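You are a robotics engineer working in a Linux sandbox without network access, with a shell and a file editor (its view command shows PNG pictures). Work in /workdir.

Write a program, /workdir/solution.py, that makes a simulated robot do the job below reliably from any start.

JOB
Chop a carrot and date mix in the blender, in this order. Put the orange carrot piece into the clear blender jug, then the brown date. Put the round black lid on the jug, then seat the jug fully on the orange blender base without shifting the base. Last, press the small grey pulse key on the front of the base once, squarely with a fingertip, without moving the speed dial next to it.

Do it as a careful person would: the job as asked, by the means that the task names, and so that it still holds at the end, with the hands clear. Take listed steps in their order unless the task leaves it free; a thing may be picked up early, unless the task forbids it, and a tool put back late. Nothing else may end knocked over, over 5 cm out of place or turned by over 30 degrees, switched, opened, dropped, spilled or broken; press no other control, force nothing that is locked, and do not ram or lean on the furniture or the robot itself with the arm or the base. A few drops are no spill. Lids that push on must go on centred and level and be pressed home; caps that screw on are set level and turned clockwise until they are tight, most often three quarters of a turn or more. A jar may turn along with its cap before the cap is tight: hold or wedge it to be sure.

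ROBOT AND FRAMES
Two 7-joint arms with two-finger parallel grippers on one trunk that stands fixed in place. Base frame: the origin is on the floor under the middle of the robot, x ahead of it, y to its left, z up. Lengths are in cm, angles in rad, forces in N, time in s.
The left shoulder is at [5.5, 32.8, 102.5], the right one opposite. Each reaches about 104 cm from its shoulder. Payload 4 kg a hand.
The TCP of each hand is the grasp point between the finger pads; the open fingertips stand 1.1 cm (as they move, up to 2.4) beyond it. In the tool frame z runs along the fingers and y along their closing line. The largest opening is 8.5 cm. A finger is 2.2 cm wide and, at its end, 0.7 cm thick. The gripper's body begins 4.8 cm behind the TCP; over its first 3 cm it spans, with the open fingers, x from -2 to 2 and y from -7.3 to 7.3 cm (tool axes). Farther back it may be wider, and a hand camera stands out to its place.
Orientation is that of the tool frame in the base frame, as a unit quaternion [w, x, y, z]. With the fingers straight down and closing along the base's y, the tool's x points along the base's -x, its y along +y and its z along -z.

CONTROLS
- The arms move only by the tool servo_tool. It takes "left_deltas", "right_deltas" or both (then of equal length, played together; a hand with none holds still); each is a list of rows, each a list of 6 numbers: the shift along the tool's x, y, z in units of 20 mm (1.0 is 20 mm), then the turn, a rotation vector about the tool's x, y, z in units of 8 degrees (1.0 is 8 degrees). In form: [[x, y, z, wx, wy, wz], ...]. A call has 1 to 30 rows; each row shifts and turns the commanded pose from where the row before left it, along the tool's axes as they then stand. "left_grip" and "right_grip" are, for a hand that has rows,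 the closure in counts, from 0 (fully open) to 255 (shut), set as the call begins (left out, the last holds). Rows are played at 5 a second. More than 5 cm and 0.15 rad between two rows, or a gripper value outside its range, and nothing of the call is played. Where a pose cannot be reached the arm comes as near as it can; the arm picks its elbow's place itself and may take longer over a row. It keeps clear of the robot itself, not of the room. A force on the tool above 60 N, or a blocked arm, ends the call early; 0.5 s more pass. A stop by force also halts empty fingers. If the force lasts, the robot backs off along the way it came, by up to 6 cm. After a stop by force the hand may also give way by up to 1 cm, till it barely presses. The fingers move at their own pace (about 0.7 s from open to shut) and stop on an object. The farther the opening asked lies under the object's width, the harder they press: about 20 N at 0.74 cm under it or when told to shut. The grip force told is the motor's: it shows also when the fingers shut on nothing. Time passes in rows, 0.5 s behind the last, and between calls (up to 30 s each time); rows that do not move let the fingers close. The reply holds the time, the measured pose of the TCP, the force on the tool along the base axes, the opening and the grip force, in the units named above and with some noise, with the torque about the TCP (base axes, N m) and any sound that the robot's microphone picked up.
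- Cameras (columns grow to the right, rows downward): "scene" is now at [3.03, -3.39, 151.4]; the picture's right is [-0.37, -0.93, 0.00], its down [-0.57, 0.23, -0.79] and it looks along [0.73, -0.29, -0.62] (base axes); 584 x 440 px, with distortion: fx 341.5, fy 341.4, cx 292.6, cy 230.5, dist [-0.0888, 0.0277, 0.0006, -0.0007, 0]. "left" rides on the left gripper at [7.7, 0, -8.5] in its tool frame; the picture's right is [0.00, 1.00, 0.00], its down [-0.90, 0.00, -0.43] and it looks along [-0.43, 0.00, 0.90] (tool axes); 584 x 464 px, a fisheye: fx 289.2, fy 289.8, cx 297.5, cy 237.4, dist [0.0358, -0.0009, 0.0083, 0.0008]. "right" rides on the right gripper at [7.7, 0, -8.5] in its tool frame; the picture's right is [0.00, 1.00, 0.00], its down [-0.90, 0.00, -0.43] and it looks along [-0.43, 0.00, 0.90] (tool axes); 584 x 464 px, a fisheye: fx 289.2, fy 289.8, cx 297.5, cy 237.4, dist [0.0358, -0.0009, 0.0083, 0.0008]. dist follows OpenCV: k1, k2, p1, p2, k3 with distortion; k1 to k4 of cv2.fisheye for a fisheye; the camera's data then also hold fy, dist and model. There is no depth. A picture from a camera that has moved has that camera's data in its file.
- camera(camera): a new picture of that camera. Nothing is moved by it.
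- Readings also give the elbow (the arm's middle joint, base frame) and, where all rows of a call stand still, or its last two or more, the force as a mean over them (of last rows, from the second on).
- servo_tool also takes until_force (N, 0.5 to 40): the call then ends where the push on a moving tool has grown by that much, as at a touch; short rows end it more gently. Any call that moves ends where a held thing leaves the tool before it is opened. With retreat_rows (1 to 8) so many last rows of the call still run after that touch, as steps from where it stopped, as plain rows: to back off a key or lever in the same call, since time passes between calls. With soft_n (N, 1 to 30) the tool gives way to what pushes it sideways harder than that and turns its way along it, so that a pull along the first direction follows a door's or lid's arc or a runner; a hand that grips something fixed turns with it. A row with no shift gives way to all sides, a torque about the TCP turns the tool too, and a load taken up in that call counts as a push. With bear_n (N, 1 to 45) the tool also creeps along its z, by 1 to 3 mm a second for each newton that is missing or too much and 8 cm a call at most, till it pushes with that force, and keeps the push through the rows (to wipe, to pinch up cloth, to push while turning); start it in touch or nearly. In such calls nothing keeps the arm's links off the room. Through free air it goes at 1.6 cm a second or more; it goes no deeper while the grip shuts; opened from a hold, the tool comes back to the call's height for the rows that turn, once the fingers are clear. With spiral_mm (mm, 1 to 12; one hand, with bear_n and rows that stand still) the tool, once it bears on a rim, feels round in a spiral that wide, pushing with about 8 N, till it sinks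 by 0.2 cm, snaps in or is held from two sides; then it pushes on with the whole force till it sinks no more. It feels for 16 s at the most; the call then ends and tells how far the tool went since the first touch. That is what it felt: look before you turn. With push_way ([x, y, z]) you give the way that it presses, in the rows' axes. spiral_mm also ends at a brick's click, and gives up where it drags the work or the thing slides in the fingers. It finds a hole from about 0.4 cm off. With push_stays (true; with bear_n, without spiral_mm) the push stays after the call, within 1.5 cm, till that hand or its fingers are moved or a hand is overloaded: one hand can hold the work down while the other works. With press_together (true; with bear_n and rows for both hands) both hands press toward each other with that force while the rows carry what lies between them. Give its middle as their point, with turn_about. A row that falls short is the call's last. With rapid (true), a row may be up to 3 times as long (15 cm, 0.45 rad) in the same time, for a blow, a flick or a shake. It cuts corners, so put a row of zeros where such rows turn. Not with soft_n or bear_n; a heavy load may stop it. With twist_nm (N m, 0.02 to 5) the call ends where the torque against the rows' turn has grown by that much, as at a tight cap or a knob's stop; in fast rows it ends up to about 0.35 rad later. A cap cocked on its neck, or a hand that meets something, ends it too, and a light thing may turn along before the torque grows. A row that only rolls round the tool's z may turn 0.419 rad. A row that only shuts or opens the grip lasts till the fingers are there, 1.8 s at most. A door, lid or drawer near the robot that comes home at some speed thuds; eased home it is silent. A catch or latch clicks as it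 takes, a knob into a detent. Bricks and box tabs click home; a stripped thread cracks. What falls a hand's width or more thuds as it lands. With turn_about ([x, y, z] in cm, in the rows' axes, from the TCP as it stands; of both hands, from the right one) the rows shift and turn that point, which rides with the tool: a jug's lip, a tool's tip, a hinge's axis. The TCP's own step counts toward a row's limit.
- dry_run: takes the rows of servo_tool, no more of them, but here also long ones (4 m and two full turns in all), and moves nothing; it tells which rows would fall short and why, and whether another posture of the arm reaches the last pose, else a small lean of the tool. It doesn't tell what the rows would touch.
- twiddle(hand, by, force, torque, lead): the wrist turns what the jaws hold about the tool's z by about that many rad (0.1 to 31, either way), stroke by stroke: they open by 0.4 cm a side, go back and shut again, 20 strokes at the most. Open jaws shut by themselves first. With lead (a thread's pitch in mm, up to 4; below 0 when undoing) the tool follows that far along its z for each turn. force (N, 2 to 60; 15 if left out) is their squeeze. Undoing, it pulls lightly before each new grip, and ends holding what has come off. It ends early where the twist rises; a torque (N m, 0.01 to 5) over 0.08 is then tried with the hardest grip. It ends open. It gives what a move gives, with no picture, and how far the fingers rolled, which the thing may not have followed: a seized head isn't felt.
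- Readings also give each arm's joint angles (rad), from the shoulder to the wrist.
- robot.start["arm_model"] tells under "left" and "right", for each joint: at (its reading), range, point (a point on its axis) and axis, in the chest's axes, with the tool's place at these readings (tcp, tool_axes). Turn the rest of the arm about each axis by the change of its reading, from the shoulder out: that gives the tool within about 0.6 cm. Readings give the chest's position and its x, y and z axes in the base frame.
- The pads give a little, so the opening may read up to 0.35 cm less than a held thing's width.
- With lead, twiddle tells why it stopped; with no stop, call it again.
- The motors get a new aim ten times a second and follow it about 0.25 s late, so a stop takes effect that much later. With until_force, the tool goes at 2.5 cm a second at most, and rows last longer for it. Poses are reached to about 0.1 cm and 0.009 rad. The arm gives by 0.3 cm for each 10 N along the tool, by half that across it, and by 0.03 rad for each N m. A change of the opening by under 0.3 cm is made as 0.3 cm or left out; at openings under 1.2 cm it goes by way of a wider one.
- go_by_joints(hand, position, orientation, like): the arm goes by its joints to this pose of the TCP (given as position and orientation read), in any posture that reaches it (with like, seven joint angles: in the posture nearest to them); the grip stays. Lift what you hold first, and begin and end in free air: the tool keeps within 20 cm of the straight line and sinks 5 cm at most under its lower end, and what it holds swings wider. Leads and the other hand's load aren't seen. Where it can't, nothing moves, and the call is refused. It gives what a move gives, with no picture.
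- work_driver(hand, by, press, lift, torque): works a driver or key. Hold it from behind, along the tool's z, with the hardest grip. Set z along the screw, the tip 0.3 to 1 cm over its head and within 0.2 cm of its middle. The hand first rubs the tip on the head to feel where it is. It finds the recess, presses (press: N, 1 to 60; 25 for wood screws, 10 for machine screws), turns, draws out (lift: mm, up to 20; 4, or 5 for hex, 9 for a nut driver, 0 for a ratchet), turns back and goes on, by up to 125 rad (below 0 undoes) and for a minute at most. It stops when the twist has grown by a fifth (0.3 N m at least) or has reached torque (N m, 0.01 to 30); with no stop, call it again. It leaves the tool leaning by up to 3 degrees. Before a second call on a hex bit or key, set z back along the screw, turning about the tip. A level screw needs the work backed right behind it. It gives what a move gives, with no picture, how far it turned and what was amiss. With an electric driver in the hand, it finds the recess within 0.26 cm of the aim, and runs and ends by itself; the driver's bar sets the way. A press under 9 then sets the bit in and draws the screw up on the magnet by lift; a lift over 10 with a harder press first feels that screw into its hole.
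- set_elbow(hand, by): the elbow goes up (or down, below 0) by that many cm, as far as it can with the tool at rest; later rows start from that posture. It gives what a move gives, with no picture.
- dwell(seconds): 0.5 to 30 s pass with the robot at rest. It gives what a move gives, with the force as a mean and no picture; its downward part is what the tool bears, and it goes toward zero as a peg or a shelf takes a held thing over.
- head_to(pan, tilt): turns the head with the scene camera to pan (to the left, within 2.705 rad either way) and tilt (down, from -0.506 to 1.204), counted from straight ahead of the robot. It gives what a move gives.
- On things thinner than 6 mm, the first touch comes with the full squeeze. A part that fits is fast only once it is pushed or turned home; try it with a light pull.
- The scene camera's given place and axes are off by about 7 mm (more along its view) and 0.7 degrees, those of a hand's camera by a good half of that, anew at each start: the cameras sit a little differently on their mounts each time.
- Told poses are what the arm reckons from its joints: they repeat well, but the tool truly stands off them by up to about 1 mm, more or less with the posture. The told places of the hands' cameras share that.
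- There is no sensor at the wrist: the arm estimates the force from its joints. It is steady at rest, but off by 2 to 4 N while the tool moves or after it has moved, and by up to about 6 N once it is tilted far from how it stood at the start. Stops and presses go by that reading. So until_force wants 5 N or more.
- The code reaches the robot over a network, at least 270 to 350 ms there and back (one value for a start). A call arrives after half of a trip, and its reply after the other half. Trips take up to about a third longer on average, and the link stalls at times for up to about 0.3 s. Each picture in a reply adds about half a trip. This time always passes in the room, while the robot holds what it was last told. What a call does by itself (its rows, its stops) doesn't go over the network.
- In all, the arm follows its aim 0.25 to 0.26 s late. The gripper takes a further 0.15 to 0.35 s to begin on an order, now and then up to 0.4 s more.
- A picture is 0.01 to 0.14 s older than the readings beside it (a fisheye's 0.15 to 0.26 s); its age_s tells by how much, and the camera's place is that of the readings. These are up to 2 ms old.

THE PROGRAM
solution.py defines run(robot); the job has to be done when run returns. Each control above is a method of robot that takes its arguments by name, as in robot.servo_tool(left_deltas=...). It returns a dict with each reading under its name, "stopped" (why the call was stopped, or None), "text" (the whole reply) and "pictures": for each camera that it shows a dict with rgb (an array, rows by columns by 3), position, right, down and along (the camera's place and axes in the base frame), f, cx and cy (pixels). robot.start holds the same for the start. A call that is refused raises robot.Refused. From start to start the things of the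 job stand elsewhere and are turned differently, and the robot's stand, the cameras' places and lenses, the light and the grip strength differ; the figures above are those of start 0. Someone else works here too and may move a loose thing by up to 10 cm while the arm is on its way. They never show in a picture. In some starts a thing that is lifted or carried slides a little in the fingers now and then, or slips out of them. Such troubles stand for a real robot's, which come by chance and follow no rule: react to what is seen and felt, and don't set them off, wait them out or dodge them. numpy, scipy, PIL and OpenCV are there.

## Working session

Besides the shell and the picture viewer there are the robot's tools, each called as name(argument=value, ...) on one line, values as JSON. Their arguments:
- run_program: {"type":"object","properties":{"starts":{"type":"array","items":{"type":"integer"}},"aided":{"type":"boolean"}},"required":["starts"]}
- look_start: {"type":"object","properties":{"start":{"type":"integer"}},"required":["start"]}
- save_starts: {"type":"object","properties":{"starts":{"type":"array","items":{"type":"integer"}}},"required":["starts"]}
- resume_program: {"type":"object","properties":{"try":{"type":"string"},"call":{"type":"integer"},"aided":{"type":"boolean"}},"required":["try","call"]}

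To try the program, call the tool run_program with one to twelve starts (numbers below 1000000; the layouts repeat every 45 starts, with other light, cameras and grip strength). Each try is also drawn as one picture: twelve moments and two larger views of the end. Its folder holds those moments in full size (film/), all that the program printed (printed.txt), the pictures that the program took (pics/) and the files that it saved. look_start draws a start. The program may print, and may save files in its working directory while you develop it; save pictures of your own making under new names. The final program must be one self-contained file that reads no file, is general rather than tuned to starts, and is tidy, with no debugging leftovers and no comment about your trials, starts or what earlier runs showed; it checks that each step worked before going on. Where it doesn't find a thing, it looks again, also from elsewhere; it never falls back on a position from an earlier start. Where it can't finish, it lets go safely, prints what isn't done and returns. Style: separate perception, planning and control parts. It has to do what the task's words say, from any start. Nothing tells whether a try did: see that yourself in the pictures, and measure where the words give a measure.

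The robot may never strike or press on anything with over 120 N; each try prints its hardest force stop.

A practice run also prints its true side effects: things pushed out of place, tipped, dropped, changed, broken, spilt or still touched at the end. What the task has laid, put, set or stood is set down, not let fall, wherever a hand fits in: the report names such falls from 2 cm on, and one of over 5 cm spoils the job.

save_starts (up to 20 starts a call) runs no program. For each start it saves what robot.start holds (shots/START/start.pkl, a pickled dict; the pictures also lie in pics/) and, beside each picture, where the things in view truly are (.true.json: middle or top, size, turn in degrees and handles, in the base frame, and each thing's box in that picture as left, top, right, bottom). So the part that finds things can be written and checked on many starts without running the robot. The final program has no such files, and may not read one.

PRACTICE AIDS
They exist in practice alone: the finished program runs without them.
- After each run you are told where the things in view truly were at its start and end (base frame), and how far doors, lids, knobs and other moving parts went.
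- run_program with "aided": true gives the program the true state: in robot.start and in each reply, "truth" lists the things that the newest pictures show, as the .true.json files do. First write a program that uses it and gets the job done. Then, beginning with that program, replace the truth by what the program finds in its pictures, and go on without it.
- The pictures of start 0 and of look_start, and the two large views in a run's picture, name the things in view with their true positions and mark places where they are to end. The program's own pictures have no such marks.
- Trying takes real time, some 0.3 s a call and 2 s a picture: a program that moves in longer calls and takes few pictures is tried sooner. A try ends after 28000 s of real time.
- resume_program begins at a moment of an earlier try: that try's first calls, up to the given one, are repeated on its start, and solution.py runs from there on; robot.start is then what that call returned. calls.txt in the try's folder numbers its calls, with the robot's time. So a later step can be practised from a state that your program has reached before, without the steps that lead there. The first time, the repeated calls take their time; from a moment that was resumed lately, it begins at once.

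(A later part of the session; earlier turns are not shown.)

```bash
cd /workdir && ls src dev runs | head -120 && wc -l src/*.py
```

```text
# notes (dev only)
Room frame: origin drive xy, x toward wall, y left. th = room yaw in base frame = jar yaw-135 = drive yaw+90.
robot at (-76..-85, 54..67); th ~0+-7 (most), ~+45 (layouts 2,6,15,27,32,35,36), ~-41 (26,42)
counter z 84.9. carrot (-21.3,67.6) 3x3x5.5 along y; date varies (-26..-2, 55..79) 3.8x1.9x1.8; lid (-19,43)(up to y 53) d16 h5.2 knob z89.1
jar axis (-19,21) mouth d14 z109.9, handle dir -135deg r10.6 z100.7; drive z101.5 d11.6, base 19.6x19.8 top 102.9
key (-10.5,-4,96.4) face -10.9, travel .4; dial (-11.1,2.2,95.7) face -11.9
juicer (0.9,33.3) 23x27.4 top 120.9; basket (0,58) d14 top 98 spoons 103; bottles (-50.5,-17) d18.4 top128, (-71.5,-6) d25.6 top134
shots/0..44,47,71,90,116 saved (start.pkl + truth)
dev:
arm0.py
b3_old.py
base.py
build.sh
c_plan_old.py
cam.py
ctl0.py
dates.pkl
dateset.py
e1.py
e2.py
e3.py
e4.py
e5.py
e6.py
e7.py
e8.py
ed.py
ell2_25.pkl
ell2_40.pkl
ell3_50.pkl
feas.py
grip.pkl
hang.py
learn_grip.py
learn_shape.py
lg.sh
lib.py
mall.sh
mk.sh
mock.py
mock_more.py
msum.py
o0.txt
o1.txt
py
rec.py
room0.py
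sheet.py
slide.py
src_029
sum.py
t1.py
t10.py
t11.py
t12.py
t13.py
t14.py
t15.py
t16.py
t17.py
t18.py
t19.py
t2.py
t20.py
t21.py
t22.py
t23.py
t24.py
t25.py
t26.py
t27.py
t28.py
t3.py
t4.py
t5.py
t6.py
t7.py
t8.py
t9.py
truth.py
v.png
x1.py
x2.py
x3.py

runs:
002_start1
005_start0
006_start0
007_start0
008_start0
009_start0
010_start0
011_start0
012_start0
013_start0
014_start0
015_start0
016_start0
017_start1
018_start1
018_start2
019_start0
019_start1
019_start2
019_start26
020_start0
020_start1
020_start2
020_start26
021_start1
021_start2
022_start0
022_start1
022_start15
022_start26
022_start4
022_start6
023_start15
024_start6
025_start0
025_start1
025_start15
025_start19
025_start33
025_start42
025_start44
025_start6
   307 src/a_head.py
   217 src/b1_view.py
   138 src/b2_shapes.py
   235 src/b3_find.py
   154 src/b4_kitchen.py
   200 src/c1_plan.py
   191 src/c2_errands.py
   221 src/d_control.py
   462 src/e_job.py
  2125 total
```

```bash
cd /workdir && cat src/e_job.py
```

```text
# ======================================================================================
# The job: looking for things and closing in on them
# ======================================================================================

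class Scout:
    """Moves the head and the hands to see things."""

    def __init__(self, machine, eyes):
        self.machine, self.eyes, self.kitchen = machine, eyes, machine.kitchen
        self.blind_poses = []

    def view(self, camera, of_load=False):
        return self.eyes.view(camera, self.machine.picture(camera), self.machine.arms, of_load)

    def look(self, camera, name, anywhere=False):
        """Note where the things in a new picture are, and give the match of the named one."""
        view = self.view(camera)
        return {other: self.kitchen.spot(other, view, anywhere and other == name, other == name)
                for other in self.kitchen.loose}[name]

    def aim_hand(self, spot, pitches, distance=34, gaze=None):
        errand = lookouts(spot, pitches, distance, gaze)
        arm = self.machine.assign([errand], self.machine.free_arms())
        self.machine.travel(arm, errand)
        return arm

    def check_unmoved(self, name, camera, before=None):
        before = before or self.kitchen.things[name]
        self.kitchen.spot(name, self.view(camera))
        if norm(self.kitchen.things[name].p - before.p) > 1.2:
            raise Missed(f"the {name} has been moved")

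    def looks(self, spot, finder, pitches=(40, 55, 25), distance=40, first=None):
        """Yields what a finder makes of looks at a spot from about these pitches, each from another side.

        An arm that is named as the first begins with a look from where it stands."""
        if first and (found := finder(self.view(first.side))):
            yield found
        for pitch, gaze in zip(pitches, self.kitchen.frame.yaw + np.array([-40, -10, -70]) * DEG):
            with suppress(OutOfReach):
                arm = self.aim_hand(spot, (pitch, pitch + 8, pitch - 8), distance, gaze)
                if found := finder(self.view(arm.side)):
                    yield found

    def measure_base(self):
        """The base's pose from a close look at its ring."""
        ring = self.kitchen.things["base"].at(JUG_ON_BASE.p)
        for match in self.looks(ring, partial(self.kitchen.spot, "base"), (45, 35, 55), 25):
            return match.pose
        raise Trouble("the base was not found")

    def sees_in_jug(self, arm, name):
        jug = self.kitchen.things["jug"]
        return any(self.looks(jug.at(3 * UP), partial(find_in_jug, name, jug=jug), (72, 50), 42, first=arm))

    def sees_on_counter(self, arm, name):
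        """Whether a piece shows anywhere outside the jug, and still does in a closer look."""
        if not any(self.look(camera, name, anywhere=True) for camera in ("scene", arm.side)):
            return False
        return any(self.looks(self.kitchen.things[name].p, partial(self.kitchen.spot, name), (80, 55), 28))

    def first_views(self):
        """Sets of views for as long as the room is unknown: from the start, then with a hand raised."""
        start = self.machine.robot.start
        yield [self.eyes.view(camera, picture, self.machine.arms) for camera, picture in start["pictures"].items()]
        gaze = start["head pan, tilt"][0]
        arms = sorted(self.machine.arms, key=lambda arm: abs(wrap(bearing(arm.pose.p) - gaze)))
        for swing, arm in product((0, -35 * DEG, 35 * DEG), arms):
            with suppress(OutOfReach):
                self.machine.approach(arm, first_lookout(arm.chain, arm.pose, gaze, swing))
            self.machine.face(80 * heading(gaze + swing) + COUNTER * UP)
            yield [self.view("scene"), self.view(arm.side)]

    def survey(self):
        """Find the blender's base, and with it the counter and what else shows on it."""
        seen = []
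        for views in self.first_views():
            seen += views
            if any([self.kitchen.spot("base", view) for view in views]):
                sightings = [(name, view, self.kitchen.spot(name, view, wanted=False))
                             for name, view in product(self.kitchen.loose, seen[::-1])]
                self.eyes.align_head([sighting for sighting in sightings if sighting[2]])
                return self.machine.face(self.kitchen.frame.at([-14, 35, 10]))
        raise Trouble("the blender was not found")

    def sightings(self, name, whole=False):
        """Yields whenever the kitchen has a likely place for a thing: its last one, then after ever wider looks."""
        def knows():
            return name in self.kitchen.things and (self.kitchen.handle_seen or not whole)

        if knows():
            yield
        if self.look("scene", name, anywhere=True) and knows():
            yield
        spots = [self.kitchen.frame.at([-14, y, 3]) for y in (65, 35, 90, 5)]
        if name in self.kitchen.things:
            last = self.kitchen.things[name].p
            spots = [last + (10 if name in ("jug", "base") else 0) * UP] + sorted(spots, key=lambda spot: norm(spot - last))
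        for pitches, spot in product(((80, 62), (42, 28)), spots):
            with suppress(OutOfReach):
                arm = self.aim_hand(spot, pitches)
                if any(self.look(camera, name, spot is not spots[0] or name not in self.kitchen.things) and knows()
                       for camera in (arm.side, "scene")):
                    yield

    def locate(self, name, whole=False):
        for _ in self.sightings(name, whole):
            return self.kitchen.things[name]
        raise Trouble(f"the {name} was not found")

    def sight(self, arm, name, rough=0):
        """A thing's pose as the arm's own camera now shows it.

        Failing that, the head may confirm a pose that was seen from less than the rough distance."""
        if match := self.look(arm.side, name):
            self.kitchen.things[name] = match.pose
        elif not (rough and self.look("scene", name) and self.kitchen.ranges[name] < rough):
            return None
        return self.kitchen.things[name]

    def close_in(self, name, errand_for, arms=None, later=(), whole=False, rough=0):
        """Bring a hand to the beginning of an errand, till a look shows the thing where the errand was planned for.

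        Gives the arm and the errand's poses, set right by that look."""
        for _ in islice(self.sightings(name, whole), 3):
            arm, thing = None, self.kitchen.things[name]
            for _ in range(6):
                errand = errand_for(thing)
                for option, pose in product(errand.options, self.blind_poses):
                    option.cost += option.poses[0].gap_to(pose, 20) < 6
                arm, joint_cost = (arm, 2.0) if arm else (self.machine.assign([errand, *later], arms), 0.5)
                poses = self.machine.travel(arm, errand, joint_cost)
                seen = self.sight(arm, name, rough)
                if seen is None or (whole and not self.kitchen.handle_seen):
                    self.blind_poses.append(arm.pose)
                    break
                if seen.gap_to(thing, 4) < 1.2:
                    return arm, [seen @ thing.inverse() @ pose for pose in poses]
                arm, thing = arm if seen.gap_to(thing, 4) < 4 else None, seen
        raise Trouble(f"the {name} was not found")

    def look_again(self, arm, name, poses):
        """Poses set right by a last look from close by."""
        thing = self.kitchen.things[name]
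        seen = self.sight(arm, name)
        if seen is None or seen.gap_to(thing, 4) > 1.5:
            raise Missed(f"the {name} is not where it was")
        return [seen @ thing.inverse() @ pose for pose in poses]


# ======================================================================================
# The job: its steps
# ======================================================================================

def sits_in(pose, seat, play):
    """Whether a thing is level and down in its seat, within that sideways play."""
    offset = pose.p - seat.p
    return norm(offset[:2]) < play and offset[2] < 0.5 and pose.tilt < 3.5 * DEG


class Cook:
    """Does the steps of the job; each one checks its outcome and raises Trouble if it has not worked."""

    def __init__(self, robot):
        self.kitchen = Kitchen()
        self.machine = Machine(robot, self.kitchen)
        self.scout = Scout(self.machine, Eyes(robot.start["pictures"]))
        self.things = self.kitchen.things
        self.lid_home = None
        self.lid_press = 12.0
        self.key_touched = False

    def attempt(self, step, tries):
        """Do a step, and do it again from a safe state if it fails."""
        for arm in self.machine.arms:
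            arm.handicap = 0.0
        for left in reversed(range(tries)):
            try:
                return step()
            except (Trouble, self.machine.robot.Refused) as trouble:
                print(f"Trouble: {trouble}.")
                self.make_safe(keep_load=left and isinstance(trouble, Missed) and not self.machine.holder("jug"))
                if not left or self.key_touched or self.machine.holder("jug"):
                    raise

    def make_safe(self, keep_load):
        """Take the hands out of tight places, and put back what they hold."""
        for arm, action in product(self.machine.arms, [self.back_out] if keep_load else [self.back_out, self.put_back]):
            try:
                action(arm)
            except (Trouble, self.machine.robot.Refused) as trouble:
                print(f"Trouble: {trouble}.")

    def back_out(self, arm):
        way, arm.way_out = arm.way_out, []
        if way:
            arm.move(way, CAREFUL)

    def put_back(self, arm):
        load = arm.load
        if load is not None:
            self.machine.travel(arm, set_downs(load))
            arm.lower(3.3, (1.7 if load.name == "jug" else 1) * TOUCH)
            self.kitchen.expect(load.name, arm.pose @ load.grip)
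            if load.name == "jug":
                self.unhook(arm)
            else:
                self.let_go(arm, arm.opening + 2, [arm.pose.back(10)])

    def let_go(self, arm, opening, way_out):
        arm.load, arm.way_out = None, way_out
        arm.set_opening(opening)
        self.back_out(arm)

    def pinch(self, arm, name, poses, widths):
        """Go down on a thing, shut the fingers on it and lift it."""
        hover, grasp, lifted = poses[:3]
        arm.way_out, opening = [hover], arm.opening
        if arm.move([grasp.back(5), grasp], SLOW, TOUCH):
            if norm(arm.pose.p - grasp.p) > 0.5:
                raise Trouble(f"a finger met something on the way to the {name}")
            arm.move([arm.pose.shifted(0.3 * UP)], SLOW)
        arm.set_opening(0)
        if not widths[0] < arm.opening < widths[1]:
            arm.set_opening(opening)
            raise Trouble(f"the fingers missed the {name}")
        thing = self.kitchen.take_away(name)
        if name == "lid":
            thing = thing.turned(thing.R[:, 2] * (bearing(grasp.R[:, 0]) - thing.yaw), thing.p)
        grip = arm.pose.inverse() @ thing
        home = Pose.upright(thing.p if thing.p[2] < COUNTER + 5 else self.lid_home.p, thing.yaw)
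        arm.load, arm.way_out = Load(name, Pose(grip.p * [1, 0, 1], grip.R), home, arm.opening), [lifted]
        self.back_out(arm)
        return arm

    def regrip(self, arm, finder):
        """See how the held thing now lies in the hand."""
        view = self.scout.view(arm.side, of_load=True)
        match = finder(view, arm.pose @ arm.load.grip)
        if match is None or match.pose.tilt > 20 * DEG:
            raise Trouble(f"the {arm.load.name} does not lie right in the hand")
        arm.load.grip = arm.pose.inverse() @ match.pose
        return view

    def pinch_piece(self, name, later=()):
        length, radius, _ = PIECES[name]
        arm, poses = self.scout.close_in(name, partial(piece_grasps, name), later=later)
        return self.pinch(arm, name, poses, (0.6 * radius, 2 * length + 1))

    def take_piece(self, name):
        """Take a piece with an arm that also reaches the jug; failing that, first lay it where both arms reach it."""
        later = [piece_releases(self.scout.locate("jug"))]
        with suppress(OutOfReach):
            return self.pinch_piece(name, later)
        arm = self.pinch_piece(name)
        arm.load.home = Pose(self.kitchen.frame.at([-17, 57, 0]), arm.load.home.R)
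        self.put_back(arm)
        return self.pinch_piece(name, later)

    def put_in(self, name):
        """Put the carrot or the date into the jug."""
        arm = self.machine.holder(name) or self.take_piece(name)
        try:
            _, (hover, low) = self.scout.close_in("jug", piece_releases, [arm], rough=np.inf)
            arm.way_out = [hover]
            if arm.move([low], SLOW, TOUCH):
                raise Missed("the hand met the jug")
            self.scout.check_unmoved("jug", arm.side)
            released = arm.unload()
        except Slipped:
            if norm((arm.pose.p - self.things["jug"].p)[:2]) > 12:
                raise
            released = None
        self.let_go(arm, arm.opening + 1.5, arm.way_out)
        if not (self.scout.sees_in_jug(arm, name) or (released and not self.scout.sees_on_counter(arm, name))):
            raise Trouble(f"the {name} is not in the jug")
        self.kitchen.take_away(name)

    def take_lid(self):
        jug = self.scout.locate("jug")
        self.lid_home = self.lid_home or self.scout.locate("lid")
        arm, poses = self.scout.close_in("lid", partial(lid_grasps, jug=jug))
        return self.pinch(arm, "lid", poses, (2 * KNOB_RADIUS - 0.8, 2 * KNOB_RADIUS + 0.6))

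    def put_lid_on(self):
        arm = self.machine.holder("lid") or self.take_lid()
        _, (_, over, *_) = self.scout.close_in("jug", partial(lid_placings, load=arm.load), [arm], rough=70)
        seated = Pose.upright(self.things["jug"].at(LID_ON_JUG.p), (over @ arm.load.grip).yaw)
        first, *entry = lid_entry(seated)
        arm.move([over], CAREFUL)
        self.regrip(arm, find_held_lid)
        arm.way_out = [over]
        arm.carry([first], SLOW)
        self.scout.check_unmoved("jug", "scene")
        self.regrip(arm, find_held_lid)
        arm.way_out = [arm.pose, over]
        if arm.carry([first] + entry, 0.7 * SLOW, TOUCH) and (arm.pose @ arm.load.grip).gap_to(seated, 8) > 1.0:
            raise Missed("the lid met the jug's rim")
        if not arm.lower(1.2 + 0.11 * self.lid_press, self.lid_press):
            raise Missed("the lid has not come to bear on the jug")
        self.kitchen.lidded = True
        self.let_go(arm, FULL_OPENING, [arm.pose.back(8)])
        self.check_lid(arm)

    def check_lid(self, arm):
        jug, lid = self.things["jug"], None
        looks = self.scout.looks(jug.at(LID_ON_JUG.p), partial(find_lid_on_jug, jug=jug), (80, 65, 55), 24, first=arm)
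        for lid in (match.pose for match in islice(looks, 2)):
            if sits_in(lid, jug @ LID_ON_JUG, 1.5):
                return
        self.kitchen.lidded = False
        self.kitchen.expect("lid", lid or jug @ LID_ON_JUG)
        self.lid_press = min(self.lid_press + 12, 36)
        raise Trouble("the lid is not home")

    def present_handle(self):
        """Turn the standing jug till a hand can carry it by its handle."""
        def cost(by):
            return self.machine.best_arm([hooks(jug.turned(UP * by, jug.p), self.things["base"])])[0]

        for _ in range(4):
            jug = self.scout.locate("jug", whole=True)
            costs = {0: cost(0) - 0.7}
            for by in sorted(both_ways(25, 45, 65, 90, 130, 170), key=abs):
                if min(costs.values()) > 1.3 + 0.3 * abs(by):
                    costs[by] = cost(by) + 0.3 * abs(by)
            by = np.clip(min(costs, key=costs.get), -65 * DEG, 65 * DEG)
            if by == 0:
                return
            arm, (halt, pinch, *arc, away) = self.scout.close_in("jug", partial(jug_turnings, by=by), whole=True)
            arm.way_out = [halt]
            if arm.move([pinch.back(5), pinch], SLOW, TOUCH):
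                raise Trouble("a finger met the jug")
            arm.set_opening(0)
            try:
                if arm.opening < HANDLE_RADIUS:
                    raise Trouble("the fingers missed the jug's handle")
                arm.move(arc, SLOW)
            finally:
                self.let_go(arm, 4.0, [arm.pose.back(8)])
            self.kitchen.expect("jug", self.things["jug"].turned(UP * by, self.things["jug"].p))
            self.scout.look(arm.side, "jug")

    def hook_jug(self, base):
        """Pass the fingers through the handle, spread them and lift the jug a little. Gives the arm and its way on."""
        arm, (halt, *poses) = self.scout.close_in("jug", partial(hooks, base=base), whole=True)
        arm.way_out = [halt]
        arm.move(poses[:1], CAREFUL)
        before, inside, deep, loaded, raised, middle, over, *_ = self.scout.look_again(arm, "jug", poses)
        arm.way_out = [before, halt]
        unloaded = [arm.force]
        for way, opening in (([inside.back(4), inside], 7.0), ([deep], FULL_OPENING)):
            if arm.move(way, SLOW, TOUCH):
                raise Trouble("a finger met the jug")
            unloaded.append(arm.force)
            arm.set_opening(opening)
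        if not find_hooked_jug(self.scout.view(arm.side), self.things["jug"]):
            arm.set_opening(7.0)
            raise Trouble("the fingers missed the jug's handle")
        home = self.kitchen.take_away("jug")
        arm.load, arm.way_out = Load("jug", loaded.inverse() @ home.shifted(0.35 * home.R[:, 0]), home), []
        arm.move([loaded, loaded.shifted(2 * UP)], SLOW / 2)
        if (np.mean(unloaded, 0) - arm.force)[2] < JUG_WEIGHT / 3:
            raise Trouble("the jug does not hang on the fingers")
        return arm, [raised, middle, over]

    def unhook(self, arm):
        jug, arm.load = arm.pose @ arm.load.grip, None
        before, inside, deep, _ = (jug @ pose for pose in hook_poses(np.sign(jug.R[:, 1] @ arm.pose.R[:, 2])))
        arm.way_out = [inside, before]
        arm.move([deep], SLOW / 2)
        arm.set_opening(6.0)
        arm.move([inside], SLOW)
        self.let_go(arm, 1.5, [before])

    def seat_jug(self):
        if self.things["jug"].p[2] > COUNTER + 5 and self.jug_is_seated():
            return
        base = self.scout.measure_base()
        self.present_handle()
        arm, (raised, middle, over) = self.hook_jug(base)
        self.regrip(arm, find_hooked_jug)
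        self.scout.check_unmoved("base", arm.side, base)
        seat = Pose(base.at(JUG_ON_BASE.p), (over @ arm.load.grip).R)
        arm.move([raised], CAREFUL)
        try:
            arm.move([middle, over], CAREFUL)
            self.lower_jug(arm, seat)
        except Trouble:
            arm.way_out = [arm.pose.shifted((over.p - arm.pose.p) * UP), middle, raised]
            raise
        self.kitchen.expect("jug", seat)
        self.unhook(arm)
        if not self.jug_is_seated():
            raise Trouble("the jug is not seated")

    def lower_jug(self, arm, seat):
        """Lower the jug into the base's ring; where the ring takes its weight too early, try again away from there."""
        for _ in range(7):
            self.regrip(arm, find_hooked_jug)
            arm.carry([seat.shifted(2.5 * UP)], SLOW)
            force, torque = arm.force, arm.torque
            arm.lower(1.9, 1.5 * TOUCH)
            if (relief := (arm.force - force)[2]) > JUG_WEIGHT / 2:
                contact = arm.pose.p + 100 * np.cross(UP, arm.torque - torque) / relief
                seat = seat.shifted(-0.55 * heading(bearing(contact - seat.p)))
            else:
                for by in (0.8, 0.4, 0.4, 0.4):
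                    arm.lower(by, 1.5 * TOUCH)
                    if (arm.force - force)[2] > JUG_WEIGHT * 2 / 3:
                        return
            arm.move([arm.pose.shifted(2 * UP)], SLOW)
        raise Trouble("the jug does not go down into the base")

    def jug_is_seated(self):
        finder = partial(find_jug_on_base, jug=self.things["jug"], base=self.things["base"])
        for base, jug in islice(self.scout.looks(self.things["jug"].at(10 * UP), finder, (48, 45, 52), 36), 2):
            self.kitchen.expect("jug", jug)
            if sits_in(jug, base @ JUG_ON_BASE, 1.1):
                return True
        return False

    def pulse(self):
        """Press the key: in small steps, since the base slides easily, and only a little past its click."""
        arm, (halt, touch) = self.scout.close_in("base", key_presses)
        inward, clicks = self.things["base"].R[:, 0], self.machine.clicks
        arm.way_out = [halt]
        arm.move([touch.shifted(-2.5 * inward)], SLOW)
        touch, = self.scout.look_again(arm, "base", [touch])
        arm.move([touch.shifted(-1.2 * inward), touch.shifted(-0.45 * inward)], SLOW / 2)
        arm.servo([], still=3)
        free = arm.force
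        while not self.key_touched and (arm.pose.p - touch.p) @ inward < 0.9:
            arm.servo([arm.pose.shifted(0.12 * inward)], still=2)
            self.key_touched = self.machine.clicks > clicks or (free - arm.force) @ inward > 1.5 * TOUCH
        if self.machine.clicks == clicks:
            raise Trouble("the key did not click")
        arm.servo([arm.pose.shifted(0.25 * inward)])
        self.back_out(arm)

    def stand_back(self):
        arm = self.machine.arms[0]
        with suppress(OutOfReach):
            self.machine.travel(arm, lookouts(self.things["jug"].p, (30, 45, 15), 42))


def run(robot):
    cook = Cook(robot)
    steps = [("find the blender", cook.scout.survey, 1),
             ("put the carrot into the jug", partial(cook.put_in, "carrot"), 5),
             ("put the date into the jug", partial(cook.put_in, "date"), 5),
             ("put the lid on", cook.put_lid_on, 5),
             ("seat the jug on the base", cook.seat_jug, 4),
             ("press the pulse key", cook.pulse, 3),
             ("take the hand away", cook.stand_back, 1)]
    for number, (_, step, tries) in enumerate(steps):
        try:
            cook.attempt(step, tries)
        except (Trouble, robot.Refused):
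            print("Not done: " + "; ".join(what for what, _, _ in steps[number:]) + ".")
            return
    print("Done.")
```

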